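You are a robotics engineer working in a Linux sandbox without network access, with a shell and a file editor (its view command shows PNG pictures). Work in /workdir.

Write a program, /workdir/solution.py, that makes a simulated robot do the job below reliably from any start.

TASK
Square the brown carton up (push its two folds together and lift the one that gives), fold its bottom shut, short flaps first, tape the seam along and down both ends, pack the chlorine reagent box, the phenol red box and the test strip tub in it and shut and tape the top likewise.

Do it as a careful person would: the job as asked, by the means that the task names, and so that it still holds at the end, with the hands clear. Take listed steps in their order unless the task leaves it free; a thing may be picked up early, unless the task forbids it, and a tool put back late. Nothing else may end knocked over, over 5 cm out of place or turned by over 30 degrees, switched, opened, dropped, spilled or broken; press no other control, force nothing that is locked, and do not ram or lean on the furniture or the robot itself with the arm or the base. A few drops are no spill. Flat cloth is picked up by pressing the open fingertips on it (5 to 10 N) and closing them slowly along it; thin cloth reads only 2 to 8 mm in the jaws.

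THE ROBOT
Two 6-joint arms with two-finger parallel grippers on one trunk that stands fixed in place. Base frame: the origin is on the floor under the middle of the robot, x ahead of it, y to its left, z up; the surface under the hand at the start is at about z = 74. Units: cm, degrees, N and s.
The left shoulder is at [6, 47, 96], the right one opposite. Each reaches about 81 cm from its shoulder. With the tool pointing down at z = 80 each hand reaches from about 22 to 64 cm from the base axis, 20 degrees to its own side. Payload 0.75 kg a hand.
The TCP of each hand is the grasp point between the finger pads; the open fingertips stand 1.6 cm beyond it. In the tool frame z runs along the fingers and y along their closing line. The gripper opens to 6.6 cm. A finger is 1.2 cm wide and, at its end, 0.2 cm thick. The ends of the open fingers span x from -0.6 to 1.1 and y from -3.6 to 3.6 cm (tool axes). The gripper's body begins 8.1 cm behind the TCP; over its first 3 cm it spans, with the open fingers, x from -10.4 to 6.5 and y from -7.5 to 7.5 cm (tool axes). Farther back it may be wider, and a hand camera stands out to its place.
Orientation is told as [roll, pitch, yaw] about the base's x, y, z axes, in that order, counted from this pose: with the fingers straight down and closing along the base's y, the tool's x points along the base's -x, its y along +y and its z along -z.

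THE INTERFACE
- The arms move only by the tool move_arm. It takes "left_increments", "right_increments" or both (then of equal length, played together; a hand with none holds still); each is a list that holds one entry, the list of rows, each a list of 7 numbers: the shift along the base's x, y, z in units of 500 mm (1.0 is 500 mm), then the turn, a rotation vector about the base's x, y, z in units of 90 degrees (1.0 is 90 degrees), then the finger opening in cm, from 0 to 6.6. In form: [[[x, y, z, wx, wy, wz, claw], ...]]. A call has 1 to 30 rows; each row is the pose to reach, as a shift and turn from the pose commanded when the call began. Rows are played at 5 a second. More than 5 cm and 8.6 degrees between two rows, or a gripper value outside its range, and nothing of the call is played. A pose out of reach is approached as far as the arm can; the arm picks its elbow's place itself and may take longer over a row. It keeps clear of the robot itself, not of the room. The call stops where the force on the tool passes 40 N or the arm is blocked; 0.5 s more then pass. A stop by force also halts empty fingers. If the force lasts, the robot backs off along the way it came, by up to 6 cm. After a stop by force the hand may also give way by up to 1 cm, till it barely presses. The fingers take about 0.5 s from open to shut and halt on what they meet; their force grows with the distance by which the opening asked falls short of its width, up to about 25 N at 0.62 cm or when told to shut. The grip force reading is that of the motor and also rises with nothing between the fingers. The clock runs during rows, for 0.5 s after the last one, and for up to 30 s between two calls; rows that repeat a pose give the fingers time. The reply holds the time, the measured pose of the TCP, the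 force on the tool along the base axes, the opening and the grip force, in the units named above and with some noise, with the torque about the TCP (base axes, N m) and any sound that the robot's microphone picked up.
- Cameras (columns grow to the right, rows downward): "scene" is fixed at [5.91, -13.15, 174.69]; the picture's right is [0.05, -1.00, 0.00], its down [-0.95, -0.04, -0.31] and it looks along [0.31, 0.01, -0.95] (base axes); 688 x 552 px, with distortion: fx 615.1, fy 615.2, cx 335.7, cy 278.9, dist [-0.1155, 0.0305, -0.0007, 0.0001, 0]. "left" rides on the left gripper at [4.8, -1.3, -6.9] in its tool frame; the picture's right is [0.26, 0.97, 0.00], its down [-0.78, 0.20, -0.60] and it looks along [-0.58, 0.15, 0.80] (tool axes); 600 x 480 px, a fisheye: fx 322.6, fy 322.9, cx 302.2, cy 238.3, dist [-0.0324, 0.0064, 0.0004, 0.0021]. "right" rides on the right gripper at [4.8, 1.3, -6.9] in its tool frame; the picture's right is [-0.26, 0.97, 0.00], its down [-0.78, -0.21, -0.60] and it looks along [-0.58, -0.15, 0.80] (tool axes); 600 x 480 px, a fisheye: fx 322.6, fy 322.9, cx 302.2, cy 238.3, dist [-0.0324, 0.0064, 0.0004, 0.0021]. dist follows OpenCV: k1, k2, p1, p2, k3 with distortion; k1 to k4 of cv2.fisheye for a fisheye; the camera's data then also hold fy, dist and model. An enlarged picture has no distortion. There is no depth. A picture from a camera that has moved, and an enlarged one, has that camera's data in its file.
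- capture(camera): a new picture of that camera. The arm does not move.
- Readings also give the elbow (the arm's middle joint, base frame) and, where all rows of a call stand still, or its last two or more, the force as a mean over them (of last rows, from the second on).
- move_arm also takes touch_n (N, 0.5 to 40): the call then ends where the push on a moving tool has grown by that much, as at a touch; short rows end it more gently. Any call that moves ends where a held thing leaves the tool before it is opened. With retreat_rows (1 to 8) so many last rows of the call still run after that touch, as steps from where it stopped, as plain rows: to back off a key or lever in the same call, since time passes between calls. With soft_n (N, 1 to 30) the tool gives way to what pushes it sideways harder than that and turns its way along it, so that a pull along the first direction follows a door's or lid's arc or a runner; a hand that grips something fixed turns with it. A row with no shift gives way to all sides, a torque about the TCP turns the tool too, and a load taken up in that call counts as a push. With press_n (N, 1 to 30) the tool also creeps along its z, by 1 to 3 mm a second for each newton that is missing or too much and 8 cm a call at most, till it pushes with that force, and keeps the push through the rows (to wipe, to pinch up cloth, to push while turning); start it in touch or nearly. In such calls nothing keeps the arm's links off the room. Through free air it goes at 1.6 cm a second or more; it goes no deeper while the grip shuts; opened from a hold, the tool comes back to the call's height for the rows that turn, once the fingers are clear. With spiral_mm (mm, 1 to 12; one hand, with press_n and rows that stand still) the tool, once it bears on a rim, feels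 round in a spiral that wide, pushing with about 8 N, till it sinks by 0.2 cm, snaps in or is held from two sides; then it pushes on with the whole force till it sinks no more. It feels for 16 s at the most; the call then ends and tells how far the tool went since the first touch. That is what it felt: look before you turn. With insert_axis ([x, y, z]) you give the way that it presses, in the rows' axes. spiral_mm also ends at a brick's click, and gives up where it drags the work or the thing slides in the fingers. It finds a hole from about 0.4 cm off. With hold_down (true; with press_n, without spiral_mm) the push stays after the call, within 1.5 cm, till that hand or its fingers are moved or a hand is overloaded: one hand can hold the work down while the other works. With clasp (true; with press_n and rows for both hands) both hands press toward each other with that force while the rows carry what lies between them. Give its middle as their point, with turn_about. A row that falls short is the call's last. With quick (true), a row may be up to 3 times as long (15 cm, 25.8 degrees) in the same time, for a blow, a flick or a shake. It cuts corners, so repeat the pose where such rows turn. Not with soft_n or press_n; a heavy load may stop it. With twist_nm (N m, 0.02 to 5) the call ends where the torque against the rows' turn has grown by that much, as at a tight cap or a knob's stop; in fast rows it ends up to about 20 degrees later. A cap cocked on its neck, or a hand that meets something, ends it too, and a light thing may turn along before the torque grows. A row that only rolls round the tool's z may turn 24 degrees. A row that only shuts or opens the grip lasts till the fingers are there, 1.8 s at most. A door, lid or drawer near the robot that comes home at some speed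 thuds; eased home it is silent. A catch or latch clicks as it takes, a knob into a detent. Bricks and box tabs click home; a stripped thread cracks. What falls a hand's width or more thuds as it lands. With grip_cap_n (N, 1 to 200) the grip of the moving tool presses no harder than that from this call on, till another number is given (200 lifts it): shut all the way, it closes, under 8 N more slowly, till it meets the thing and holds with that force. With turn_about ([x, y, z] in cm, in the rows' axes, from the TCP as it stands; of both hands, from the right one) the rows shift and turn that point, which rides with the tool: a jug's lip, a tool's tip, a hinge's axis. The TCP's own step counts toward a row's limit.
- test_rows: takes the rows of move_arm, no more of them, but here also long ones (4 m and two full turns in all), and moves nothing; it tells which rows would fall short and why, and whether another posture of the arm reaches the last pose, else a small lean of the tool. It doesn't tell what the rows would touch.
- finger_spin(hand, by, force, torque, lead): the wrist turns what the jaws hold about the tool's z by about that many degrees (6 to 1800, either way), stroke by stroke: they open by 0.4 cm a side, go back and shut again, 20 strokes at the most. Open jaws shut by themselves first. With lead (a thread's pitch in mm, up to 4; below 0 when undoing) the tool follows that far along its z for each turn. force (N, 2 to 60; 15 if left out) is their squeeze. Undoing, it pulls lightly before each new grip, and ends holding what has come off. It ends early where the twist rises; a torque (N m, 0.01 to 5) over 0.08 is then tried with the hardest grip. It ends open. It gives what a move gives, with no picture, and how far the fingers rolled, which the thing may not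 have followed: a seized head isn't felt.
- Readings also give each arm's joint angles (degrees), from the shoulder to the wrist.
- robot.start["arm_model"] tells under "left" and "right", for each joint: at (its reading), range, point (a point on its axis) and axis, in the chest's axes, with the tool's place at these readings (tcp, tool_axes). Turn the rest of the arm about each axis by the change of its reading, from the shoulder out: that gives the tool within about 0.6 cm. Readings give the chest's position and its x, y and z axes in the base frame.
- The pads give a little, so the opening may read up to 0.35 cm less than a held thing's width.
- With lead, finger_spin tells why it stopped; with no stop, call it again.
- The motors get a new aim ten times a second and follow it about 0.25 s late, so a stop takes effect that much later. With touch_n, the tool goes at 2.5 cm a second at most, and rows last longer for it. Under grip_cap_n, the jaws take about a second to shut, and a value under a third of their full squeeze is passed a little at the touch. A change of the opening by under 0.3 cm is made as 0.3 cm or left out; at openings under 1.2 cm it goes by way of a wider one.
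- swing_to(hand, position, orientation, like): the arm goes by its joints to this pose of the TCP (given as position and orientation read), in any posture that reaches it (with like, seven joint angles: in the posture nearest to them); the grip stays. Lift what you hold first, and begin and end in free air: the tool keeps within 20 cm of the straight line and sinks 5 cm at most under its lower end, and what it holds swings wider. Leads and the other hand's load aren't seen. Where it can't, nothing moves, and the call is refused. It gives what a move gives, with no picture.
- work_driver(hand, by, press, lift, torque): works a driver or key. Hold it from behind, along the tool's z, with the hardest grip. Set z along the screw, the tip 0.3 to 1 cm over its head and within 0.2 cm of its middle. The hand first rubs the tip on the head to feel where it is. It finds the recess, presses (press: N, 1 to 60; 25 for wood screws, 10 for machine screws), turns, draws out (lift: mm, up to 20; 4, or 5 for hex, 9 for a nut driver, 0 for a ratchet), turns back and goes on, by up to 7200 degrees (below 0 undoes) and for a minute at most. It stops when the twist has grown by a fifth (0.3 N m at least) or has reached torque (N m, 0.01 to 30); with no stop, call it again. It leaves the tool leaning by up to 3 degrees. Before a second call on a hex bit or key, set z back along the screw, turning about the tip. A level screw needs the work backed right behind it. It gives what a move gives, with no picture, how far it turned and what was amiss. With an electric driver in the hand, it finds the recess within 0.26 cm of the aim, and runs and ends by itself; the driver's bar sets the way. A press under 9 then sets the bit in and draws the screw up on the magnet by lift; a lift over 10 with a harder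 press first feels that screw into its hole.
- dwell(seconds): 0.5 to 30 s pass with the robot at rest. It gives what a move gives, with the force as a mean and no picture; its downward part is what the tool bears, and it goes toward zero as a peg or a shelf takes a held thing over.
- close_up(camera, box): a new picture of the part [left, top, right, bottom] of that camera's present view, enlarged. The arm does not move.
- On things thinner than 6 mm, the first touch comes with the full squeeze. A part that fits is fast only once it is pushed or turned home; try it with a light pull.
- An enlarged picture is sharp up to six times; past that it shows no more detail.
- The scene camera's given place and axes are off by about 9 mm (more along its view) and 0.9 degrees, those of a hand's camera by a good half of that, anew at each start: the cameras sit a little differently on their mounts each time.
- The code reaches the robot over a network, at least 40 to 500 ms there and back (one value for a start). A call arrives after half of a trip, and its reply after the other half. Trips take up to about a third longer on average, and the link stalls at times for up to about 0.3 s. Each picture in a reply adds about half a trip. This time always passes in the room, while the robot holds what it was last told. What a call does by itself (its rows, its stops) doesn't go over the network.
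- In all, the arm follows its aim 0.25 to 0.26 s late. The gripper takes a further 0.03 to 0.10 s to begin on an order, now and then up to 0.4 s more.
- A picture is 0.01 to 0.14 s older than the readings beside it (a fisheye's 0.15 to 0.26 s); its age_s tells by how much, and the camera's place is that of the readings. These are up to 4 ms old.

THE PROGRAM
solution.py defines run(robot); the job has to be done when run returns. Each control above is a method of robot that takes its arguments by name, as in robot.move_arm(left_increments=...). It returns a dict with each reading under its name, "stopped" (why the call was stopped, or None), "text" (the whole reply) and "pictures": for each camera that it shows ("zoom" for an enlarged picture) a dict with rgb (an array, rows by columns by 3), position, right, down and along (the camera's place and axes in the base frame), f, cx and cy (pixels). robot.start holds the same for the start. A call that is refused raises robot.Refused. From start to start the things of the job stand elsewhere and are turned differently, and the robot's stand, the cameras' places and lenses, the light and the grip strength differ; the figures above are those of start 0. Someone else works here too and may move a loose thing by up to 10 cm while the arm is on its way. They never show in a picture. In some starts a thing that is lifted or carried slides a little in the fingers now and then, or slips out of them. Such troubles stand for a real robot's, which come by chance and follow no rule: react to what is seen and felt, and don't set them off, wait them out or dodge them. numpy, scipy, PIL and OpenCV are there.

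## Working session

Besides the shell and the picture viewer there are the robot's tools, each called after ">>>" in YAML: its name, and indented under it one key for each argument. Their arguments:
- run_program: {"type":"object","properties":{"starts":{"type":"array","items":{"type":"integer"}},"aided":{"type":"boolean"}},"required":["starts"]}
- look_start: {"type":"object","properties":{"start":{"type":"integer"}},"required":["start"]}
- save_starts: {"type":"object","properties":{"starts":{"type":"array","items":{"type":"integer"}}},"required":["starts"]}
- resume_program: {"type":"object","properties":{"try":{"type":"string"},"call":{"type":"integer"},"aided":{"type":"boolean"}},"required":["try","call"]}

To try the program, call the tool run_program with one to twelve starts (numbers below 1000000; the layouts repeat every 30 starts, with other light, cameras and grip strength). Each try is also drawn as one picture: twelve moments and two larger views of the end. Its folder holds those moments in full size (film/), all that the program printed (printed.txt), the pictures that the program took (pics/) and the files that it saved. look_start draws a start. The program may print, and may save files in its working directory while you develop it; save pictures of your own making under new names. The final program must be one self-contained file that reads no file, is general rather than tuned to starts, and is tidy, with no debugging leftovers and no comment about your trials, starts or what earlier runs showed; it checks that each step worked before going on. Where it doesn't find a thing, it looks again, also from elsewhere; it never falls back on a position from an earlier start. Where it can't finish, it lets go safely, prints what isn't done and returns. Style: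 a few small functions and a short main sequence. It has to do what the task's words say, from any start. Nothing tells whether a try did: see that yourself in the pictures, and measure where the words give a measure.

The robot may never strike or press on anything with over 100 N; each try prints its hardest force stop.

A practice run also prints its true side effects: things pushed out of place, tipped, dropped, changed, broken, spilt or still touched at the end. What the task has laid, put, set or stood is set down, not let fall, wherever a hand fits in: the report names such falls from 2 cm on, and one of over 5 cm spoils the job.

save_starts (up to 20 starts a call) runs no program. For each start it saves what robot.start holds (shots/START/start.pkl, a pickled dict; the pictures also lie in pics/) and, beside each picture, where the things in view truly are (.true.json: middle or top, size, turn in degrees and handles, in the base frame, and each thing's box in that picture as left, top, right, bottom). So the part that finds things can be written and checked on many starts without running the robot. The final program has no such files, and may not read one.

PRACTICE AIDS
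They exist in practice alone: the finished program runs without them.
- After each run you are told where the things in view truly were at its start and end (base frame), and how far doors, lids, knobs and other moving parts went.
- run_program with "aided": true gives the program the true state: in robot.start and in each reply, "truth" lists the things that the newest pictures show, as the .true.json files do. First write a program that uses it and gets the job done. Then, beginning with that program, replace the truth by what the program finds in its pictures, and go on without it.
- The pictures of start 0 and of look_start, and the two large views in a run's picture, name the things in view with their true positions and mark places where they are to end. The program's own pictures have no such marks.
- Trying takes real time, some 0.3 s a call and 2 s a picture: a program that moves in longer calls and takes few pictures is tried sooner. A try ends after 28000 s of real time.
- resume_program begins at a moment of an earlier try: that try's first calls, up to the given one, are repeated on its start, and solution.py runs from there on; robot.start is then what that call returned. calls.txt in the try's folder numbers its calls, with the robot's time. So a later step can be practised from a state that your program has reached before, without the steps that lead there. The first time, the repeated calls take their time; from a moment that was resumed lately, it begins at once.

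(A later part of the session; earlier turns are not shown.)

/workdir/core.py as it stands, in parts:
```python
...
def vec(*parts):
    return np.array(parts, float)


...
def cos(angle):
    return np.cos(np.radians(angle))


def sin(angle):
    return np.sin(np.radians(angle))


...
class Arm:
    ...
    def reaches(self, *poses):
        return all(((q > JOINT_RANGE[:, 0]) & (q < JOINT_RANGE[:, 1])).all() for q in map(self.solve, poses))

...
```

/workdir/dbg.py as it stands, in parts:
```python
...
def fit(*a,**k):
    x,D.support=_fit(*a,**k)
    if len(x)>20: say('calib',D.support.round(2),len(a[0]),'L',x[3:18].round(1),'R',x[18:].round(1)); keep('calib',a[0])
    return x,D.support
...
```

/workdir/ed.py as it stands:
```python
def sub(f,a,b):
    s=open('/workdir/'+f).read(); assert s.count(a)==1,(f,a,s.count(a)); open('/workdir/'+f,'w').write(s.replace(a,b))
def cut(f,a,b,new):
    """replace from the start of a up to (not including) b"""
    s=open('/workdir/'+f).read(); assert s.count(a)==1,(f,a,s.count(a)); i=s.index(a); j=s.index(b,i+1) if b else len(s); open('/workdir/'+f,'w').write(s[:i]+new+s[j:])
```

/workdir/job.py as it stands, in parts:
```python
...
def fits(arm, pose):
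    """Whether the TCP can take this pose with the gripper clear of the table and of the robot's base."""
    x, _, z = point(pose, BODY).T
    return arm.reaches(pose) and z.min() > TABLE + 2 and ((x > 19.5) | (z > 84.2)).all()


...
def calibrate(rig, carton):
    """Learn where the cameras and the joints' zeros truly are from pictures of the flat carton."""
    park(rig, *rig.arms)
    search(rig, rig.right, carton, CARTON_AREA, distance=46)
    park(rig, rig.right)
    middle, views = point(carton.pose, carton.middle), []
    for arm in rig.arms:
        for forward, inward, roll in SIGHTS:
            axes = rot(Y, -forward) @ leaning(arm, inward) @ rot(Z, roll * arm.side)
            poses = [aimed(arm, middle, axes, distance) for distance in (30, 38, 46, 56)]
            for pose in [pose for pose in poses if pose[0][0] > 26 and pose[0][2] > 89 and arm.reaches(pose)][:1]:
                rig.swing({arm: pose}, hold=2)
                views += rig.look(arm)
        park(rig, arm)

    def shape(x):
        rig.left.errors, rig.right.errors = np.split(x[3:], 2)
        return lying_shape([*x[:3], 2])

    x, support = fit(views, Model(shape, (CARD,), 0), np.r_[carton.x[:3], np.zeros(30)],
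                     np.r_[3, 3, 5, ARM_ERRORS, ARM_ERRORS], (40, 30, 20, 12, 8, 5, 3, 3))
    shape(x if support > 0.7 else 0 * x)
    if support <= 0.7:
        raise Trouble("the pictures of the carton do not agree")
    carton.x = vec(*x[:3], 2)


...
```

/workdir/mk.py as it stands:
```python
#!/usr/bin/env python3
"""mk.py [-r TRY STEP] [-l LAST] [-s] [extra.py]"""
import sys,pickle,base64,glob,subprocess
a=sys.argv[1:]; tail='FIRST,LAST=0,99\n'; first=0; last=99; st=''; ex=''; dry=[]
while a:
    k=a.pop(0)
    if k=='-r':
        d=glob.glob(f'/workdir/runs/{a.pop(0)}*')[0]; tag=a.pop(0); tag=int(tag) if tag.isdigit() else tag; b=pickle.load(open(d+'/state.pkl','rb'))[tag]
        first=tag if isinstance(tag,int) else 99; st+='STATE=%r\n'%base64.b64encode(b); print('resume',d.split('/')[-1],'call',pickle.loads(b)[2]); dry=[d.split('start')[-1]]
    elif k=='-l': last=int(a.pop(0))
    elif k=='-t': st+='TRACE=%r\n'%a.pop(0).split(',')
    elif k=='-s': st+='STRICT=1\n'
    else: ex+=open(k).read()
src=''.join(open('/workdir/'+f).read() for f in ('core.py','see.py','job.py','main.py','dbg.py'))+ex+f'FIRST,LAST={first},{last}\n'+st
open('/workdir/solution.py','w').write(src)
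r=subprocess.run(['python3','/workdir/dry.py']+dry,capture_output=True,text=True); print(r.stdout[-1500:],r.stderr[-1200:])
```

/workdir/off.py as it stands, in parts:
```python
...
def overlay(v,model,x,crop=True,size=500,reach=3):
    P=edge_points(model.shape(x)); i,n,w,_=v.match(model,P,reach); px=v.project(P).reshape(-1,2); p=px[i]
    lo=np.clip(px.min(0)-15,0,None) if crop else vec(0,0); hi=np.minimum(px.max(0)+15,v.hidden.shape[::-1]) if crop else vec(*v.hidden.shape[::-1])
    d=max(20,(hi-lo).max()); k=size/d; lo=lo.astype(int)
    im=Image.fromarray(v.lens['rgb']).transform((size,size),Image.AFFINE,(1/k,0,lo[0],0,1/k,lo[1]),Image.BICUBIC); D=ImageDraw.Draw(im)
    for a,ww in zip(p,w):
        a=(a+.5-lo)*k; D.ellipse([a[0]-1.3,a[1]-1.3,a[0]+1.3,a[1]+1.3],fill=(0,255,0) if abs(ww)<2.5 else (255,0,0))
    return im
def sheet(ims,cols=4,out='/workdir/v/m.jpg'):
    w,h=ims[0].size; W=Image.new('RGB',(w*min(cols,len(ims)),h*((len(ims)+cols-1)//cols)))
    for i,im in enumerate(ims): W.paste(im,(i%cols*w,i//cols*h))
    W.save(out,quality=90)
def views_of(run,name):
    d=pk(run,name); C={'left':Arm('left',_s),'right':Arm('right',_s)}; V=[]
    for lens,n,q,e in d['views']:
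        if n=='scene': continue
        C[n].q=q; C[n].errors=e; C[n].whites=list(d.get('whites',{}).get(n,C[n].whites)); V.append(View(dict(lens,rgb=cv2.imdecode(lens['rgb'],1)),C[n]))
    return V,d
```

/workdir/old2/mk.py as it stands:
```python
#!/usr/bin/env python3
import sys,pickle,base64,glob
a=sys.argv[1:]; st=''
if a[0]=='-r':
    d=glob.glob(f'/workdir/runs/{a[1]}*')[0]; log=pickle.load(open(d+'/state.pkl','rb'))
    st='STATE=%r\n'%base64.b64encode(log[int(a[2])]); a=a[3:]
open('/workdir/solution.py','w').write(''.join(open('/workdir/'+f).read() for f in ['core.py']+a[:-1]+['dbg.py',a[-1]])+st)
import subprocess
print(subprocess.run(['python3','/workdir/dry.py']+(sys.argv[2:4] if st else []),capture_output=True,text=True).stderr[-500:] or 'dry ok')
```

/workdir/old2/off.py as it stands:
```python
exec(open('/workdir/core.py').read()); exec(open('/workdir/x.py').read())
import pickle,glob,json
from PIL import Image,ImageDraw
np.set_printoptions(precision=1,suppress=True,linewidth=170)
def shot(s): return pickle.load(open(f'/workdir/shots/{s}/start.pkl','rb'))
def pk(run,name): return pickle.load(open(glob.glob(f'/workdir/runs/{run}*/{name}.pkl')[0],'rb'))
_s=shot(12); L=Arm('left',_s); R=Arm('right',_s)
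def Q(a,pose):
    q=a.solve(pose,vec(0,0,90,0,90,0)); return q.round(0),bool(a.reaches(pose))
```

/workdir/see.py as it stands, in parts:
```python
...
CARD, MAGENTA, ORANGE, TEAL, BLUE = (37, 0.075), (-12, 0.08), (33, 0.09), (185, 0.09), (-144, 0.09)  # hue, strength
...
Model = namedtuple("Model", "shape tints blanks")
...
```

```bash
cd /workdir && python3 - <<'E'
from ed import *
sub('job.py',"pose[0][2] > 89 and arm.reaches(pose)][:1]","pose[0][2] > 89 and fits(arm, pose)][:1]")
E
python3 mk.py -t loosen,push_folds,overbend,stop_left_fold,drag; python3 dry.py $(seq 0 29) 2>&1 | grep -v "== end" | head
```

```text
12 dry ['[102] == end t=0']
 
```

>>> run_program:
  starts: [12,5,28]
  aided: true

```text
start 12: the program ran to its end; ended at 838 s after 488 calls; force stops 0; side effects: none; picture: runs/069_start12/film.png
truly, at the start (base frame, cm): brown carton middle [36.0, -4.1, 74.2], turned -78.0 degrees; chlorine reagent box middle [42.6, 20.5, 75.7], turned -34.0 degrees; brown carton inside top [31.6, -5.0, 81.8], turned -78.0 degrees; phenol red box middle [31.6, 26.9, 75.5], turned 141.0 degrees; test strip tub middle [55.7, 16.3, 76.2], turned -112.0 degrees; brown carton left bottom flap middle [26.9, -2.5, 74.8], turned to 0.0 degrees (shut 90.0, open 0.0); brown carton left top flap middle [43.5, 1.1, 74.8], turned to 0.0 degrees (shut 90.0, open 0.0); brown carton front bottom flap middle [27.3, -6.0, 74.2], turned to 0.0 degrees (shut 90.0, open 0.0); brown carton left wall middle [35.2, -0.7, 74.8], turned to 2.0 degrees (shut 90.0, open 0.0); brown carton back bottom flap middle [30.5, -20.6, 75.1], turned to 0.0 degrees (shut 90.0, open 0.0); brown carton back wall middle [39.2, -18.7, 75.1], turned to 178.0 degrees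 (shut 90.0, open 0.0); brown carton front top flap middle [44.7, -2.2, 74.2], turned to 0.0 degrees (shut 90.0, open 0.0); brown carton back top flap middle [47.9, -16.8, 75.1], turned to 0.0 degrees (shut 90.0, open 0.0)
truly, at the end (base frame, cm): brown carton middle [44.8, 9.8, 74.2], turned -89.0 degrees; chlorine reagent box middle [26.5, 16.0, 75.7], turned -3.0 degrees; phenol red box middle [27.7, 26.1, 75.5], turned 179.0 degrees; test strip tub middle [56.5, 29.6, 76.2], turned -91.0 degrees; brown carton back bottom flap middle [35.9, 10.2, 89.6], turned to -0.4 degrees (shut 90.0, open 0.0); brown carton back wall middle [44.8, 10.3, 89.5], turned to 87.9 degrees (shut 90.0, open 0.0); brown carton left bottom flap middle [36.1, 21.1, 81.9], turned to 0.8 degrees (shut 90.0, open 0.0); brown carton left wall middle [44.6, 21.2, 81.9], turned to 92.1 degrees (shut 90.0, open 0.0); brown carton back top flap middle [53.7, 10.4, 89.5], turned to 0.1 degrees (shut 90.0, open 0.0); brown carton left top flap middle [53.1, 21.3, 81.9], turned to 0.3 degrees (shut 90.0, open 0.0); brown carton right bottom flap middle [36.4, -1.2, 81.9], turned to 0.5 degrees (shut 90.0, open 0.0); brown carton front bottom flap middle [35.9, 9.6, 74.2], turned to 0.9 degrees (shut 90.0, open 0.0); brown carton right wall middle [44.9, -1.2, 81.9], turned to 92.1 degrees (shut 90.0, open 0.0); blue tape gun middle [39.7, -50.7, 76.9], turned 2.0 degrees; brown carton right top flap middle [53.4, -1.1, 81.9], turned to -0.3 degrees (shut 90.0, open 0.0)
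truly, parts that move: brown carton left bottom flap turns from 90 (shut) to 0 (open) degrees: 0 at the start, 0 to 1.8 on the way, 0.8 at the end; brown carton left top flap turns from 90 (shut) to 0 (open) degrees: 0 at the start, 0 to 0.3 on the way, 0.3 at the end; brown carton front bottom flap turns from 90 (shut) to 0 (open) degrees: 0 at the start, -0.2 to 0.9 on the way, 0.9 at the end; brown carton left wall turns from 90 (shut) to 0 (open) degrees: 2 at the start, 2 to 135 on the way, 92.1 at the end; brown carton back bottom flap turns from 90 (shut) to 0 (open) degrees: 0 at the start, -0.5 to 0 on the way, -0.4 at the end; brown carton back wall turns from 90 (shut) to 0 (open) degrees: 178 at the start, 45 to 178 on the way, 87.9 at the end; brown carton front top flap turns from 90 (shut) to 0 (open) degrees: 0 at the start, 0 to 0.1 on the way, 0.1 at the end; brown carton back top flap turns from 90 (shut) to 0 (open) degrees: 0 at the start, 0 to 0.1 on the way, 0.1 at the end

start 5: the program ran to its end; ended at 1012 s after 612 calls; force stops 0; side effects: none; picture: runs/069_start5/film.png
truly, at the start (base frame, cm): brown carton middle [36.6, -23.1, 74.2], turned -78.0 degrees; chlorine reagent box middle [47.1, 4.1, 75.7], turned 170.0 degrees; brown carton inside top [32.2, -24.0, 81.8], turned -78.0 degrees; phenol red box middle [52.5, 18.3, 75.5], turned 120.0 degrees; test strip tub middle [30.7, 0.6, 76.2], turned -172.0 degrees; brown carton back wall middle [39.8, -37.7, 75.1], turned to 178.0 degrees (shut 90.0, open 0.0); brown carton back top flap middle [48.5, -35.8, 75.1], turned to 0.0 degrees (shut 90.0, open 0.0); brown carton back bottom flap middle [31.1, -39.6, 75.1], turned to 0.0 degrees (shut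 90.0, open 0.0); blue tape gun middle [45.9, -61.9, 76.9], turned 16.0 degrees; brown carton front top flap middle [45.2, -21.1, 74.2], turned to 0.0 degrees (shut 90.0, open 0.0); brown carton left wall middle [35.8, -19.6, 74.8], turned to 2.0 degrees (shut 90.0, open 0.0); brown carton front bottom flap middle [27.9, -25.0, 74.2], turned to 0.0 degrees (shut 90.0, open 0.0); brown carton left top flap middle [44.1, -17.8, 74.8], turned to 0.0 degrees (shut 90.0, open 0.0); brown carton left bottom flap middle [27.5, -21.5, 74.8], turned to 0.0 degrees (shut 90.0, open 0.0); leaflet middle [71.5, -23.9, 87.3], turned -92.0 degrees
truly, at the end (base frame, cm): brown carton middle [46.4, 17.6, 74.2], turned -98.0 degrees; chlorine reagent box middle [27.0, 18.3, 75.7], turned 27.0 degrees; brown carton inside top [42.0, 18.2, 81.8], turned -98.0 degrees; phenol red box middle [56.4, 29.9, 75.5], turned -8.0 degrees; test strip tub middle [27.6, 26.1, 76.2], turned -139.0 degrees; brown carton back bottom flap middle [36.7, 12.9, 88.3], turned to -0.3 degrees (shut 90.0, open 0.0); brown carton back wall middle [45.5, 11.7, 88.3], turned to 113.5 degrees (shut 90.0, open 0.0); brown carton left bottom flap middle [39.1, 26.8, 81.3], turned to 0.8 degrees (shut 90.0, open 0.0); brown carton left wall middle [47.5, 25.7, 81.3], turned to 66.5 degrees (shut 90.0, open 0.0); brown carton back top flap middle [54.3, 10.5, 88.3], turned to 0.2 degrees (shut 90.0, open 0.0); brown carton right bottom flap middle [36.0, 4.8, 81.2], turned to 0.2 degrees (shut 90.0, open 0.0); brown carton left top flap middle [55.9, 24.5, 81.3], turned to 0.3 degrees (shut 90.0, open 0.0); brown carton front bottom flap middle [37.6, 18.8, 74.2], turned to 0.1 degrees (shut 90.0, open 0.0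); brown carton right wall middle [44.4, 3.6, 81.2], turned to 66.5 degrees (shut 90.0, open 0.0); brown carton right top flap middle [52.8, 2.4, 81.1], turned to -0.4 degrees (shut 90.0, open 0.0)
truly, parts that move: brown carton back wall turns from 90 (shut) to 0 (open) degrees: 178 at the start, 62.9 to 178 on the way, 113.5 at the end; brown carton back top flap turns from 90 (shut) to 0 (open) degrees: 0 at the start, 0 to 0.2 on the way, 0.2 at the end; brown carton back bottom flap turns from 90 (shut) to 0 (open) degrees: 0 at the start, -0.6 to 0 on the way, -0.3 at the end; brown carton front top flap turns from 90 (shut) to 0 (open) degrees: 0 at the start, 0 to 0.1 on the way, 0.1 at the end; brown carton left wall turns from 90 (shut) to 0 (open) degrees: 2 at the start, 2 to 117.1 on the way, 66.5 at the end; brown carton front bottom flap turns from 90 (shut) to 0 (open) degrees: 0 at the start, -0.1 to 0.1 on the way, 0.1 at the end; brown carton left top flap turns from 90 (shut) to 0 (open) degrees: 0 at the start, 0 to 0.3 on the way, 0.3 at the end; brown carton left bottom flap turns from 90 (shut) to 0 (open) degrees: 0 at the start, 0 to 1.7 on the way, 0.8 at the end

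start 28: the program ran to its end; ended at 1962 s after 1405 calls; force stops 1, the hardest at 42 N; side effects: none; picture: runs/069_start28/film.png
truly, at the start (base frame, cm): brown carton middle [34.4, -10.8, 74.2], turned -56.0 degrees; chlorine reagent box middle [28.3, 16.6, 75.7], turned -123.0 degrees; brown carton inside top [30.7, -13.3, 81.8], turned -56.0 degrees; phenol red box middle [39.0, 33.8, 75.5], turned 96.0 degrees; test strip tub middle [50.1, 11.0, 76.2], turned -36.0 degrees; brown carton left bottom flap middle [25.4, -12.6, 74.8], turned to 0.0 degrees (shut 90.0, open 0.0); brown carton left wall middle [32.5, -7.9, 74.8], turned to 2.0 degrees (shut 90.0, open 0.0); brown carton front bottom flap middle [27.0, -15.8, 74.2], turned to 0.0 degrees (shut 90.0, open 0.0); brown carton left top flap middle [39.5, -3.2, 74.8], turned to 0.0 degrees (shut 90.0, open 0.0); brown carton front top flap middle [41.8, -5.9, 74.2], turned to 0.0 degrees (shut 90.0, open 0.0); brown carton back bottom flap middle [35.4, -28.2, 75.1], turned to 0.0 degrees (shut 90.0, open 0.0); brown carton back wall middle [42.7, -23.3, 75.1], turned to 178.0 degrees (shut 90.0, open 0.0); brown carton back top flap middle [50.1, -18.3, 75.1], turned to 0.0 degrees (shut 90.0, open 0.0)
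truly, at the end (base frame, cm): brown carton middle [44.1, 1.5, 74.2], turned -91.0 degrees; chlorine reagent box middle [27.0, 18.1, 75.7], turned 19.0 degrees; brown carton inside top [39.7, 1.6, 81.8], turned -91.0 degrees; phenol red box middle [27.3, 26.5, 75.5], turned 0.0 degrees; test strip tub middle [54.9, 20.0, 76.2], turned -35.0 degrees; brown carton back bottom flap middle [34.9, -12.3, 79.9], turned to -1.0 degrees (shut 90.0, open 0.0); brown carton right bottom flap middle [35.2, -16.3, 76.9], turned to 0.8 degrees (shut 90.0, open 0.0); brown carton back wall middle [43.8, -12.5, 79.9], turned to 159.3 degrees (shut 90.0, open 0.0); brown carton right wall middle [43.7, -16.6, 76.8], turned to 20.7 degrees (shut 90.0, open 0.0); brown carton back top flap middle [52.7, -12.7, 79.8], turned to 0.5 degrees (shut 90.0, open 0.0); brown carton left bottom flap middle [35.7, 5.8, 77.1], turned to 0.8 degrees (shut 90.0, open 0.0); brown carton left wall middle [44.2, 5.6, 77.2], turned to 20.7 degrees (shut 90.0, open 0.0); blue tape gun middle [47.5, -45.3, 76.9], turned -11.0 degrees; brown carton left top flap middle [52.7, 5.3, 77.2], turned to 0.4 degrees (shut 90.0, open 0.0); brown carton front bottom flap middle [35.2, 1.7, 74.2], turned to 0.2 degrees (shut 90.0, open 0.0)
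truly, parts that move: brown carton left bottom flap turns from 90 (shut) to 0 (open) degrees: 0 at the start, 0 to 2 on the way, 0.8 at the end; brown carton left wall turns from 90 (shut) to 0 (open) degrees: 2 at the start, 2 to 66.3 on the way, 20.7 at the end; brown carton front bottom flap turns from 90 (shut) to 0 (open) degrees: 0 at the start, -1.7 to 0.3 on the way, 0.2 at the end; brown carton left top flap turns from 90 (shut) to 0 (open) degrees: 0 at the start, 0 to 0.4 on the way, 0.4 at the end; brown carton front top flap turns from 90 (shut) to 0 (open) degrees: 0 at the start, 0 to 0.1 on the way, -0 at the end; brown carton back bottom flap turns from 90 (shut) to 0 (open) degrees: 0 at the start, -1.2 to 0.5 on the way, -1 at the end; brown carton back wall turns from 90 (shut) to 0 (open) degrees: 178 at the start, 113.7 to 178 on the way, 159.3 at the end; brown carton back top flap turns from 90 (shut) to 0 (open) degrees: 0 at the start, 0 to 0.5 on the way, 0.5 at the end
```

```bash
cd /workdir; for s in 12 5 28; do echo "#### $s"; grep -v '|' runs/069_start$s/log.txt | cut -c1-130 | awk '/== 2/{p=1} p||/TROUB|NOT|calib/' | head -42; done
```

```text
#### 12
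[3] NOT FOUND carton 0.0 [36 -4.1 12]
[52] calib 0.99 21 L [-0.7 0.6 0.5 -0.2 0.1 -0.1 -0.2 -0.2 0.1 0.7 2.9 1.2 0.4 -0.1 -0.3] R [-0.8 -0.3 0.3 0 -0.5 -0.1 0.6 -0.2 -0
[100] == 2 slide the carton into place t=180
[104] find carton lr [35.3 -4.2 12.1 1.2] err [-0.7 -0.1 0.1] s0.98 moved 0.0 W=2
[107] find carton lr [35.2 -4.3 12.3 1.5] err [-0.8 -0.2 0.3] s0.86 moved 0.1 W=2
[118] find carton lr [44.6 -1.2 -0.4 1] err [-0.6 -0.1 -0.4] s0.98 moved 9.8 W=2
[118] == 3 square the carton up t=205
[122] find carton lr [44.6 -1.2 -0.3 1.1] err [-0.6 -0.1 -0.3] s0.98 moved 0.0 W=2
[126] find carton lr [44.6 -1.2 -0.4 1.3] err [-0.6 -0.1 -0.4] s0.98 moved 0.0 W=2
[129] find carton lr [44.7 -1.2 -0.6 2] err [-0.5 -0.1 -0.6] s0.95 moved 0.1 W=2
[160] find carton lr [45.1 -0.6 -1.1 8.4] err [-0.7 -0.2 -0.1] s0.96 moved 0.8 W=10 lb=1 rb=1
[163] find carton lr [45.1 -0.5 -1.1 9.8] err [-0.7 -0.1 -0.1] s0.88 moved 0.1 W=10 lb=1 rb=1
[180] find carton lr [45.2 0.2 -1 8.8] err [-0.6 -0.2 0] s0.95 moved 0.7 W=10 lb=1 rb=1
[183] find carton lr [45.2 0.3 -1 10.2] err [-0.6 -0.1 0] s0.84 moved 0.1 W=10 lb=1 rb=1
[200] find carton lr [45.3 1.1 -1 9] err [-0.6 -0.1 0] s0.96 moved 0.8 W=10 lb=1 rb=1
[203] find carton lr [45.3 1.1 -1 10.3] err [-0.6 -0.1 0] s0.87 moved 0.1 W=10 lb=1 rb=1
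[218] find carton lr [45.3 1.9 -0.8 8.8] err [-0.7 -0.1 0.2] s0.95 moved 0.8 W=10 lb=1 rb=1
[221] find carton lr [45.3 1.9 -0.9 10] err [-0.7 -0.1 0.1] s0.85 moved 0.0 W=10 lb=1 rb=1
[237] find carton lr [45.3 2.8 -0.7 8.7] err [-0.7 -0 0.3] s0.94 moved 0.9 W=10 lb=1 rb=1
[240] find carton lr [45.4 2.8 -0.9 9.8] err [-0.6 -0 0.1] s0.84 moved 0.1 W=10 lb=1 rb=1
[256] find carton lr [45.3 3.6 -0.8 18] err [-0.7 -0 0.2] s0.94 moved 0.8 W=19 lb=1 rb=1
[259] find carton lr [45.3 3.5 -1 19.3] err [-0.7 -0.1 0] s0.76 moved 0.1 W=19 lb=1 rb=1
[274] find carton lr [45.4 4.5 -0.8 19.7] err [-0.6 -0.1 0.2] s0.94 moved 0.9 W=21 lb=1 rb=1
[277] find carton lr [45.2 4.5 -0.5 21.5] err [-0.8 -0.1 0.5] s0.78 moved 0.2 W=21 lb=1 rb=1
[294] find carton lr [45.6 5.3 -0.7 19.2] err [-0.6 -0.2 0.3] s0.96 moved 0.9 W=21 lb=1
[297] find carton lr [45.3 5.4 -0.4 20.9] err [-0.9 -0.1 0.6] s0.78 moved 0.2 W=21 lb=1
[310] TROUBLE the carton does not stay square ['square']
[310] L[45.6 17.4 74] e[-0.1 0.1 0.1] F[1 1 -4] w0.0 R[45.3 -19.4 90.7] e[0.1 -0 -0] F[8 3 -4] w0.0 C[46.3, 6.4, 74.2] y-91 t0 W=2
[320] find carton lr [45.7 2.4 -0.2 20.2] err [-0.5 -0.1 -0.2] s0.89 moved 3.1 W=22 lb=1
[323] find carton lr [45.5 2.5 0 22.3] err [-0.7 -0 0] s0.75 moved 0.2 W=22 lb=1
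[339] find carton lr [45.7 3.3 -0.1 23] err [-0.6 -0.1 -0.1] s0.89 moved 0.8 W=24 lb=1
[342] find carton lr [45.6 3.4 0.3 24.8] err [-0.7 -0 0.3] s0.76 moved 0.2 W=24 lb=1
[358] find carton lr [45.8 4.4 -0.8 39.3] err [-0.6 -0.1 0.2] s0.91 moved 1.0 W=39 lb=1
[361] find carton lr [46.2 4.5 -0.6 38.8] err [-0.2 -0 0.4] s0.85 moved 0.5 W=39 lb=1
[373] STOP stopped in row 6 (right hand): the held thing left the tool; the commanded pose is now the measured one
[373] TROUBLE stopped in row 6 (right hand): the held thing left the tool; the commanded pose is now the measured one ['square', '
[373] L[46.2 30.4 91.1] e[0 0 0] F[-1 0 -1] w0.0 R[46.5 -1.8 90.1] e[0 0 0] F[3 2 3] w2.11 C[46.6, 5.6, 74.2] y-90 t0 W=107 lb=1
[383] find carton lr [46.3 11.2 -1.9 53] err [-0.7 0.1 0.1] s0.88 moved 6.7 W=54 lb=1
[386] find carton lr [46.5 11.1 -2.1 54] err [-0.5 0 -0.1] s0.90 moved 0.2 W=54 lb=1
[396] RANGE right [47 67 18 20 74 51] ['square', 'overbend', 'go', 'move']
[397] TEXT ['right hand out of reach, approached as far as the arm can: row 10 (row 10: joint 2 at its end (1 is at the shoulder);
[397] RANGE right [50 71 11 15 80 55] ['square', 'overbend', 'go', 'move']
#### 5
[3] NOT FOUND carton 0.0 [36.6 -23.1 12]
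[7] NOT FOUND carton 0.38 [36.6 -23.1 12]
[9] NOT FOUND carton 0.08 [36.6 -23.1 12]
[11] NOT FOUND carton 0.04 [36.6 -23.1 12]
[13] NOT FOUND carton 0.41 [36.6 -23.1 12]
[15] NOT FOUND carton 0.09 [36.6 -23.1 12]
[19] NOT FOUND carton 0.22 [36.6 -23.1 12]
[23] NOT FOUND carton 0.11 [36.6 -23.1 12]
[25] NOT FOUND carton 0.21 [36.6 -23.1 12]
[25] TROUBLE the carton is nowhere to be seen ['calibrate', 'search']
[34] NOT FOUND carton 0.3 [36.6 -23.1 12]
[38] NOT FOUND carton 0.42 [36.6 -23.1 12]
[40] NOT FOUND carton 0.03 [36.6 -23.1 12]
[42] NOT FOUND carton 0.07 [36.6 -23.1 12]
[44] NOT FOUND carton 0.39 [36.6 -23.1 12]
[46] NOT FOUND carton 0.57 [36.6 -23.1 12]
[50] NOT FOUND carton 0.29 [36.6 -23.1 12]
[54] NOT FOUND carton 0.26 [36.6 -23.1 12]
[56] NOT FOUND carton 0.25 [36.6 -23.1 12]
[56] TROUBLE the carton is nowhere to be seen ['calibrate', 'search']
[65] NOT FOUND carton 0.3 [36.6 -23.1 12]
[69] NOT FOUND carton 0.3 [36.6 -23.1 12]
[71] NOT FOUND carton 0.06 [36.6 -23.1 12]
[73] NOT FOUND carton 0.06 [36.6 -23.1 12]
[75] NOT FOUND carton 0.41 [36.6 -23.1 12]
[79] NOT FOUND carton 0.07 [36.6 -23.1 12]
[83] NOT FOUND carton 0.18 [36.6 -23.1 12]
[87] NOT FOUND carton 0.16 [36.6 -23.1 12]
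[89] NOT FOUND carton 0.21 [36.6 -23.1 12]
[89] TROUBLE the carton is nowhere to be seen ['calibrate', 'search']
[98] NOT FOUND carton 0.3 [36.6 -23.1 12]
[102] NOT FOUND carton 0.38 [36.6 -23.1 12]
[104] NOT FOUND carton 0.05 [36.6 -23.1 12]
[106] NOT FOUND carton 0.06 [36.6 -23.1 12]
[108] NOT FOUND carton 0.4 [36.6 -23.1 12]
[110] NOT FOUND carton 0.08 [36.6 -23.1 12]
[114] NOT FOUND carton 0.27 [36.6 -23.1 12]
[118] NOT FOUND carton 0.16 [36.6 -23.1 12]
[164] calib 0.93 19 L [-0.4 0.7 0.4 -0.2 0.7 -0 -0.2 -0.3 0.5 1.7 2.3 -0.6 0.7 -0.2 -0.4] R [0 0.1 0.5 0.1 -0.2 0 1.6 0.4 0.1 -7.8
[166] NOT FOUND chlorine reagent box 0.41 [47.1 4.1 170]
[181] NOT FOUND chlorine reagent box 0.0 [47.1 4.1 170]
[181] TROUBLE the chlorine reagent box is not to be seen ['clear_table', 'pick', 'find']
#### 28
[50] calib 0.73 21 L [-0.4 -0 1.1 -0.1 -0.9 -0.1 -1.4 -0.6 0.5 4.2 2 4.9 0.8 -0.5 -0.5] R [0.1 0.1 -0.4 -0.4 -0.1 0 0.4 -0 0 -3.7 
[52] NOT FOUND chlorine reagent box 0.0 [28.3 16.6 -123]
[117] == 2 slide the carton into place t=191
[121] find carton lr [34.3 -10.8 33.5 1.3] err [-0.1 0 -0.5] s0.73 moved 0.1 W=2
[124] find carton lr [34.3 -10.9 33.5 1.7] err [-0.1 -0.1 -0.5] s0.78 moved 0.1 W=2
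[137] find carton lr [41.6 -1.5 16 0.9] err [0.1 -0 -1] s0.86 moved 11.8 W=2
[140] find carton lr [41.1 -1.7 16.9 1.5] err [-0.4 -0.2 -0.1] s0.86 moved 0.5 W=2
[154] find carton lr [43.2 -1.2 8.1 0.8] err [0.1 -0.1 -0.9] s0.84 moved 2.1 W=2
[157] find carton lr [42.7 -1.3 8.8 1.3] err [-0.4 -0.2 -0.2] s0.88 moved 0.6 W=2
[170] find carton lr [43 -1.2 7.4 0.9] err [0.1 -0.1 -0.6] s0.86 moved 0.3 W=2
[173] find carton lr [42.5 -1.4 8.1 1.2] err [-0.4 -0.3 0.1] s0.88 moved 0.5 W=2
[181] TROUBLE the carton does not slide into place ['drag']
[181] L[33.4 24.5 111] e[-0.3 0 0.1] F[-1 -0 -0] R[43.5 -13.4 75.6] e[-0.1 -0.1 0] F[8 8 -5] C[42.9, -1.0, 74.2] y-82 t0 W=2
[191] find carton lr [43.1 -1.1 7.3 1.1] err [0.2 -0.1 -0.7] s0.85 moved 0.7 W=2
[194] find carton lr [42.5 -1.2 7.9 1.2] err [-0.4 -0.2 -0.1] s0.90 moved 0.5 W=2
[206] find carton lr [43 -1.3 6.5 0.8] err [0.1 -0.1 -0.5] s0.84 moved 0.5 W=2
[209] find carton lr [42.5 -1.5 7.2 1.2] err [-0.4 -0.3 0.2] s0.89 moved 0.6 W=2
[220] find carton lr [43.4 -1 5.6 0.9] err [0.1 -0 -0.4] s0.84 moved 1.0 W=2
[223] find carton lr [42.9 -1.2 6.3 1.3] err [-0.4 -0.2 0.3] s0.89 moved 0.6 W=2
[237] find carton lr [43.3 -1.1 5.4 0.9] err [0.1 -0.2 -0.6] s0.83 moved 0.5 W=2
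[240] find carton lr [42.8 -1.2 6.1 1.4] err [-0.4 -0.3 0.1] s0.87 moved 0.6 W=2
[250] TROUBLE the carton does not slide into place ['drag']
[250] L[33.7 24.5 111.2] e[-0 0.1 0.3] F[1 -0 -1] R[43.9 -13.4 75.6] e[0 -0 0] F[-3 -3 3] C[43.4, -0.7, 74.2] y-84 t0 W=2
[260] find carton lr [43.6 -0.8 5.8 0.8] err [0.2 -0.1 -0.2] s0.81 moved 0.8 W=2
[263] find carton lr [43 -0.9 6.6 1.5] err [-0.4 -0.2 0.6] s0.90 moved 0.6 W=2
[275] find carton lr [43.1 -1.2 4.7 1] err [0.2 -0.1 -0.3] s0.84 moved 0.3 W=2
[275] == 3 square the carton up t=389
[279] find carton lr [43 -1.2 4.8 0.8] err [0.1 -0.1 -0.2] s0.87 moved 0.0 W=2
[283] find carton lr [43 -1.2 4.8 0.8] err [0.1 -0.1 -0.2] s0.87 moved 0.0 W=2
[286] find carton lr [42.9 -1.2 4.8 2.3] err [0 -0.1 -0.2] s0.88 moved 0.1 W=2
[287] TEXT ["left hand out of reach, approached as far as the arm can: row 3 (row 3: the arm would meet the robot's body; short by
[288] TEXT ["left hand out of reach, approached as far as the arm can: row 1 (row 1: the arm would meet the robot's body; short by
[314] find carton lr [43.7 1.2 2.9 1] err [0.2 -0.1 -1.1] s0.81 moved 2.5 W=2
[318] find carton lr [43.7 1.2 2.8 1] err [0.2 -0.1 -1.2] s0.81 moved 0.0 W=2
[321] find carton lr [43.1 1.1 3.5 1.6] err [-0.4 -0.2 -0.5] s0.88 moved 0.6 W=2
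[334] find carton lr [43.3 -0.5 0.7 1.1] err [0.1 -0.1 -0.3] s0.84 moved 1.6 W=2
[337] find carton lr [43.2 -0.5 0.7 2.8] err [0 -0.1 -0.3] s0.86 moved 0.1 W=2
[338] TEXT ["left hand out of reach, approached as far as the arm can: row 3 (row 3: the arm would meet the robot's body; short by
[339] TEXT ["left hand out of reach, approached as far as the arm can: row 1 (row 1: the arm would meet the robot's body; short by
[340] TEXT ["left hand out of reach, approached as far as the arm can: row 1 (row 1: the arm would meet the robot's body; short by
[342] TEXT ["left hand out of reach, approached as far as the arm can: row 2 (row 2: the arm would meet the robot's body; short by
[366] find carton lr [44.2 1.9 -0.7 0.7] err [0.2 -0 -0.7] s0.74 moved 2.5 W=2
```

```bash
cd /workdir && grep '|' runs/069_start12/log.txt | awk -F'[][]' '$2>107 && $2<178' | cut -c1-175; echo; grep '|' runs/069_start28/log.txt | awk -F'[][]' '($2>124 && $2<136) || ($2>286 && $2<312)' | cut -c1-175; grep calib runs/069_start*/log.txt | grep -v TROU
```

```text
[108] drag:r(rig, carton, {ar| R[-0.04 -12 2.33] e[-0.1 -0 0] F[0 0 4] C [0.8 0 -0.3] z74.2 t0 W=2
[109] drag:bear(arm, -Z * 10,| R[-0.37 -12.18 1.45] e[-0.4 -0.2 -0.5] F[1 -1 12] C [0.8 0 -0.3] z74.2 t0 W=2
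[110] drag:bear(arm, -Z * 10,| R[-0.27 -12.12 1.42] e[-0.3 -0.1 0.3] F[-5 -6 25] C [0.8 0.1 -0.3] z74.2 t0 W=2
[111] drag:bear(arm, -Z * 10,| R[-0.29 -12.14 1.46] e[-0.3 -0.2 0] F[0 0 3] C [0.8 0.1 -0.3] z74.2 t0 W=2
[112] drag:go(arm, within(squ| R[6.49 -11.13 1.48] e[0.3 -0.8 0.1] F[-8 -10 16] C [10.2 0.6 -12.3] z74.2 t0 W=2
[113] drag:shift(arm, -arm.er| R[6.61 -10.79 1.47] e[0.7 -1.4 0] F[-8 -12 17] C [10.4 1 -13.3] z74.2 t0 W=2
[114] drag:shift(arm, arm.err| R[6.6 -10.8 1.5] e[-0 -0 0.1] F[5 5 -3] C [10.4 1 -12.3] z74.2 t0 W=2
[130] loosen:r(rig, carton, {le| L[-14.15 3.74 0.42] e[-0.3 -0.2 -1.1] F[-3 8 4] R[-8.36 -28 2.01] e[0.1 0.1 0.5] F[-2 -1 3] C [0.5 0.1 0.6] z74.2 t0 W=2
[134] loosen:bear(arm, -Z * 3, | L[-14.03 4.11 0.58] e[-0.1 0.2 -0.5] F[-2 6 4] C [0.5 0.1 0.6] z74.2 t0 W=2
[135] loosen:bear(arm, -Z * 3, | L[-14.08 4.13 -0.06] e[-0.2 0.2 -0.3] F[-4 7 10] C [0.5 0.1 0.6] z74.2 t0 W=2
[136] loosen:bear(arm, -Z * 3, | L[-14.1 4.12 -0.11] e[-0.2 0.2 0.3] F[-10 17 21] C [0.5 0.1 0.6] z74.2 t0 W=2
[137] loosen:bear(arm, -Z * 3, | L[-14.09 4.13 -0.06] e[-0.2 0.2 0] F[0 -5 2] C [0.5 0.1 0.6] z74.2 t0 W=2
[138] loosen:shift(arm, Z * (0.| L[-14.11 4.25 -0.01] e[-0.2 0.3 -0.5] F[2 -6 -6] C [0.5 0.1 0.6] z74.2 t0 W=2
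[142] loosen:bear(arm, -Z * 3, | R[-8.45 -28.08 0.93] e[0 -0 -0.1] F[-1 -1 3] C [0.5 0.1 0.6] z74.2 t0 W=2
[143] loosen:bear(arm, -Z * 3, | R[-8.54 -28.11 0.47] e[-0 -0 -0.1] F[0 -1 4] C [0.5 0.1 0.6] z74.2 t0 W=2
[144] loosen:bear(arm, -Z * 3, | R[-8.59 -28.14 0.21] e[-0.1 -0.1 0.1] F[-6 -4 13] C [0.5 0.1 0.6] z74.2 t0 W=2
[145] loosen:bear(arm, -Z * 3, | R[-8.57 -28.16 0.17] e[-0.1 -0.1 0.4] F[-7 -7 22] C [0.5 0.1 0.6] z74.2 t0 W=2
[146] loosen:bear(arm, -Z * 3, | R[-8.66 -28.16 0.24] e[-0.2 -0.1 0.1] F[3 0 -3] C [0.5 0.1 0.6] z74.2 t0 W=2
[147] loosen:shift(arm, Z * (0.| R[-8.73 -28.09 0.39] e[-0.2 -0 0] F[3 0 -7] C [0.5 0.1 0.6] z74.2 t0 W=2
[149] loosen:shift(left, across| L[-11.88 3.96 0.33] e[0 0 -0.2] F[-4 7 3] C [0.9 0 -0.4] z74.2 t0 W=2
[150] loosen:bear(left, -Z * 6,| L[-11.8 3.79 0.19] e[0.1 -0.1 0.2] F[-6 10 16] C [1 -0.2 -1.4] z74.2 t0 W=2
[151] loosen:bear(left, -Z * 6,| L[-11.77 3.7 0.18] e[0.1 -0.2 0.5] F[-6 12 22] C [1.1 -0.3 -1.4] z74.2 t0 W=2
[152] loosen:bear(left, -Z * 6,| L[-11.79 3.77 0.25] e[0.1 -0.2 0.1] F[4 -9 1] C [1.1 -0.2 -1.4] z74.2 t0 W=2
[153] loosen:shift(right, along| R[-8.22 -25.34 0.3] e[0.3 -0.8 -0.1] F[-3 -8 4] C [1.2 0 -0.4] z74.2 t0 W=2
[154] loosen:go(right, *arc, sp| R[-8.06 -23.29 7.87] e[0.4 -0.7 -0] F[2 -4 -8] C [1.3 0.2 -0.4] z74.4 t1 W=29 lb=2 rb=2
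[155] loosen:go(right, *arc[::-| R[-8.33 -29.03 0.99] e[0.2 0 0.3] F[6 1 -7] C [1.2 0.7 -0.4] z74.2 t0 W=10 lb=1 rb=1
[156] loosen:shift(left, Z * 1.| L[-13.41 4.19 6.53] e[0.1 0.3 -0.8] F[1 0 -6] C [1.1 0.8 -0.4] z74.2 t0 W=10 lb=1 rb=1
[164] stop_l:r(rig, carton, {le| L[-0.29 11.83 1.55] e[-0.3 0 0] F[-6 3 3] w0.0 R[-0.31 -28.04 0.93] e[-0.3 0.1 0] F[-6 0 3] w0.0 C [0.7 0.1 0.1] z74.2 t0 W=10 lb=1 rb=1
[168] stop_l:bear(left, -Z * 3,| L[-0.26 11.9 0.82] e[-0.2 0.1 -0.3] F[-5 3 4] w0.0 C [0.7 0.1 0.1] z74.2 t0 W=10 lb=1 rb=1
[169] stop_l:bear(left, -Z * 3,| L[-0.3 11.91 0.1] e[-0.3 0.1 -0.4] F[-5 3 4] w0.0 C [0.7 0.1 0.1] z74.2 t0 W=10 lb=1 rb=1
[170] stop_l:bear(left, -Z * 3,| L[-0.31 11.9 -0.04] e[-0.3 0.1 0.2] F[-12 9 15] w0.0 C [0.7 0.1 0.1] z74.2 t0 W=10 lb=1 rb=1
[171] stop_l:bear(left, -Z * 3,| L[-0.28 11.88 -0.06] e[-0.3 0.1 0.5] F[-17 14 22] w0.0 C [0.7 0.1 0.1] z74.2 t0 W=10 lb=1 rb=1
[172] stop_l:bear(left, -Z * 3,| L[-0.32 11.91 -0.01] e[-0.3 0.1 0] F[1 0 -3] w0.0 C [0.7 0.1 0.1] z74.2 t0 W=10 lb=1 rb=1
[174] push_f:go(arm, *arc, spee| R[-0.06 -8.48 14.53] e[-0.1 0 0.1] F[-6 -5 2] w0.0 C [0.7 0.9 0.1] z74.2 t0 W=10 lb=1 rb=1
[175] push_f:go(arm, *[carton.a| R[-0.12 -18.77 13.67] e[-0.1 -0 -0.1] F[10 3 -4] w0.0 C [0.7 0.9 0.1] z74.2 t0 W=10 lb=1 rb=1
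[176] push_f:shift(arm, carton.| R[-0.16 -24.76 16.67] e[-0.2 -0 -0.1] F[8 2 -4] w0.0 C [0.7 0.9 0.1] z74.2 t0 W=10 lb=1 rb=1

[125] drag:r(rig, carton, {ar| R[-0.23 -11.91 2.19] e[-0.2 0 -0.1] F[-1 -1 3] C [0.1 0 0.5] z74.2 t0 W=2
[128] drag:bear(arm, -Z * 10,| R[-0.14 -11.93 1.54] e[-0.1 -0 -0.4] F[-1 -3 9] C [0.1 0 0.5] z74.2 t0 W=2
[129] drag:bear(arm, -Z * 10,| R[-0.12 -11.94 1.51] e[-0.1 -0 0.3] F[0 0 23] C [0.1 0 0.5] z74.2 t0 W=2
[130] drag:bear(arm, -Z * 10,| R[-0.2 -11.92 1.56] e[-0.2 -0 0.1] F[8 6 2] C [0.1 0 0.5] z74.2 t0 W=2
[131] drag:go(arm, within(squ| R[6.49 -8.66 1.59] e[0 -1.8 0.1] F[-6 -11 17] C [10.9 2.3 -16.5] z74.2 t0 W=2
[132] drag:shift(arm, -arm.er| R[6.71 -7.13 1.58] e[0.3 -2.1 0.1] F[-3 -9 14] C [11.2 3.8 -16.5] z74.2 t0 W=2
[133] drag:shift(arm, arm.err| R[6.59 -7.2 1.6] e[-0.1 -0.1 0.1] F[10 9 -6] C [11.1 3.8 -16.5] z74.2 t0 W=2
[287] loosen:r(rig, carton, {le| L[-13.58 4.04 3.83] e[0.2 0 2.3] F[0 -2 2] R[-8.27 -27.92 1.69] e[0.2 0.1 0.2] F[-2 -1 3] C [-0 0.1 0.2] z74.2 t0 W=2
[291] loosen:bear(arm, -Z * 3, | L[-13.78 3.21 4.04] e[-0 -0.8 2.9] F[-1 -0 2] C [-0 0.1 0.2] z74.2 t0 W=2
[292] loosen:bear(arm, -Z * 3, | L[-13.9 3.48 6.86] e[-0.2 -0.5 2.8] F[-0 -0 -5] C [-0 0.1 0.2] z74.2 t0 W=2
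[293] loosen:shift(arm, Z * (0.| L[-13.84 3.43 7.89] e[-0.1 -0.6 3.2] F[1 -0 -6] C [-0 0.1 0.2] z74.2 t0 W=2
[297] loosen:bear(arm, -Z * 3, | R[-8.43 -27.94 1.14] e[0 0.1 -0] F[-2 -0 3] C [-0 0.1 0.2] z74.2 t0 W=2
[298] loosen:bear(arm, -Z * 3, | R[-8.6 -27.92 0.65] e[-0.1 0.1 -0.1] F[-4 -0 5] C [-0 0.1 0.2] z74.2 t0 W=2
[299] loosen:bear(arm, -Z * 3, | R[-8.65 -27.92 0.3] e[-0.2 0.1 0] F[-7 -2 7] C [-0 0.1 0.2] z74.2 t0 W=2
[300] loosen:bear(arm, -Z * 3, | R[-8.64 -27.95 0.27] e[-0.2 0.1 0.3] F[-8 -6 16] C [-0 0.1 0.2] z74.2 t0 W=2
[301] loosen:bear(arm, -Z * 3, | R[-8.65 -27.92 0.31] e[-0.2 0.1 0] F[6 0 -4] C [-0 0.1 0.2] z74.2 t0 W=2
[302] loosen:shift(arm, Z * (0.| R[-8.58 -27.97 0.58] e[-0.1 0 0.1] F[4 1 -7] C [-0 0.1 0.2] z74.2 t0 W=2
[304] loosen:shift(left, across| L[-11.51 3.41 7.72] e[0.2 -0.6 3.1] F[-3 10 2] C [-0 0.1 0.2] z74.2 t0 W=2
[305] loosen:bear(left, -Z * 6,| L[-11.59 3.37 6.88] e[0.1 -0.6 2.6] F[-1 1 3] C [-0 0.1 0.2] z74.2 t0 W=2
[306] loosen:bear(left, -Z * 6,| L[-11.68 3.47 9.7] e[0.1 -0.5 2.8] F[-0 0 -4] C [-0 0.1 0.2] z74.2 t0 W=2
[307] loosen:shift(right, along| R[-8.53 -24.63 0.48] e[-0.1 -0.1 0] F[-4 -2 3] C [0.3 1 -0.8] z74.2 t0 W=2
[308] loosen:go(right, *arc, sp| R[-8.38 -22.6 8.03] e[0.1 -0.1 0.1] F[1 0 -6] C [0.8 2.3 -0.8] z76.4 t12 W=2
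[309] loosen:go(right, *arc[::-| R[-8.39 -28.95 0.85] e[0.1 0.1 0.1] F[5 2 -6] C [0.8 2.4 -0.8] z74.2 t0 W=2
[310] loosen:shift(left, Z * 1.| L[-13.06 3.52 18.17] e[0.3 -0.5 4.1] F[1 -3 -4] C [0.8 2.4 -0.8] z74.2 t0 W=2
runs/069_start12/log.txt:[52] calib 0.99 21 L [-0.7 0.6 0.5 -0.2 0.1 -0.1 -0.2 -0.2 0.1 0.7 2.9 1.2 0.4 -0.1 -0.3] R [-0.8 -0.3 0.3 0 -0.5 -0.1 0.6 -0.2 -0.1 -2.2 1.3 -2.5 -0.3 0.1 -0.1]
runs/069_start28/log.txt:[50] calib 0.73 21 L [-0.4 -0 1.1 -0.1 -0.9 -0.1 -1.4 -0.6 0.5 4.2 2 4.9 0.8 -0.5 -0.5] R [0.1 0.1 -0.4 -0.4 -0.1 0 0.4 -0 0 -3.7 -0.8 1.4 -0.7 0.5 0.2]
runs/069_start5/log.txt:[164] calib 0.93 19 L [-0.4 0.7 0.4 -0.2 0.7 -0 -0.2 -0.3 0.5 1.7 2.3 -0.6 0.7 -0.2 -0.4] R [0 0.1 0.5 0.1 -0.2 0 1.6 0.4 0.1 -7.8 -0.4 0.4 -0.7 0.4 0.5]
```

```bash
cd /workdir && cat > an24.py <<'E'
from off import *
import sys
V,d=views_of('069_start28','calib')
t=d['known']['brown carton']; print(t['centre'],t['yaw'])
M=Model(lying_shape,(CARD,),0)
x,s=fit(V,M,[34.3,-10.8,33.5,2],vec(1,1,3,0.01)); print(x,s)
sheet([overlay(v,M,x,crop=False,size=330) for v in V[::2][:10]],5)
print([ (v.arm.name[0],round(fit([v],M,x,vec(.01,.01,.01,.01),(3,))[1],2)) for v in V])
print(np.array(d['whites']['left']).round(),np.array(d['whites']['right']).round())
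E
python3 an24.py
```

```text
[34.4, -10.8, 74.2] -56.0
[ 34.35 -10.9   33.46   2.  ] 0.7272416517406292
[('l', np.float64(0.55)), ('l', np.float64(0.73)), ('l', np.float64(0.73)), ('l', np.float64(0.62)), ('l', np.float64(0.62)), ('l', np.float64(0.91)), ('l', np.float64(0.54)), ('l', np.float64(0.8)), ('l', np.float64(0.49)), ('l', np.float64(0.78)), ('r', np.float64(0.53)), ('r', np.float64(0.69)), ('r', np.float64(0.75)), ('r', np.float64(0.71)), ('r', np.float64(0.73)), ('r', np.float64(0.78)), ('r', np.float64(0.84)), ('r', np.float64(0.77)), ('r', np.float64(0.71)), ('r', np.float64(0.62)), ('r', np.float64(0.79))]
[[125. 116. 107.]
 [163. 153. 141.]
 [157. 148. 137.]
 [162. 152. 139.]
 [156. 145. 135.]
 [176. 166. 159.]
 [125. 114. 106.]
 [202. 197. 190.]
 [119. 110. 100.]
 [125. 116. 107.]] [[144. 137. 124.]
 [143. 135. 122.]
 [136. 129. 118.]
 [126. 119. 107.]
 [145. 136. 124.]
 [161. 152. 138.]
 [163. 154. 141.]
 [150. 142. 129.]
 [134. 125. 112.]
 [158. 150. 137.]
 [169. 161. 147.]
 [124. 110. 101.]
 [173. 164. 151.]]
```

View /workdir/v/m.jpg

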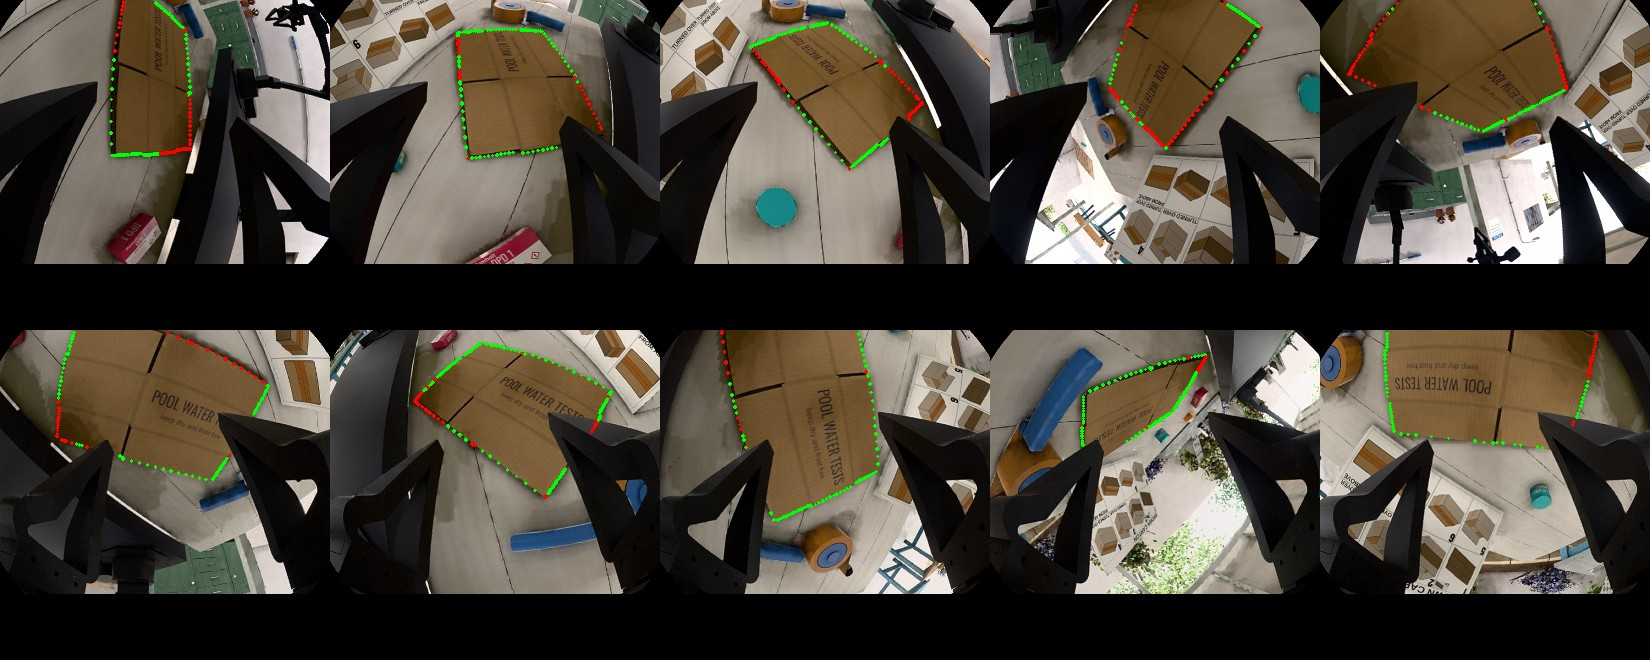

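```bash
cd /workdir && cat > an24.py <<'E'
from off import *
ims=[]
for run,ks in (('069_start28',(0,6,8,10)),('069_start5',(2,12)),('069_start12',(2,12))):
    V,d=views_of(run,'calib')
    for k in ks:
        v=V[k]; a=v.chroma@vec(cos(37),sin(37)); 
        im=cv2.applyColorMap(np.clip(a*255/0.3,0,255).astype(np.uint8),cv2.COLORMAP_JET)[...,::-1].copy(); im[v.hidden]=0
        ims.append((Image.fromarray(v.lens['rgb']).resize((400,320)),Image.fromarray(im).resize((400,320))))
sheet([p[0] for p in ims[:4]]+[p[1] for p in ims[:4]]+[p[1] for p in ims[4:]],4)
E
python3 an24.py
```

```text
(no output)
```

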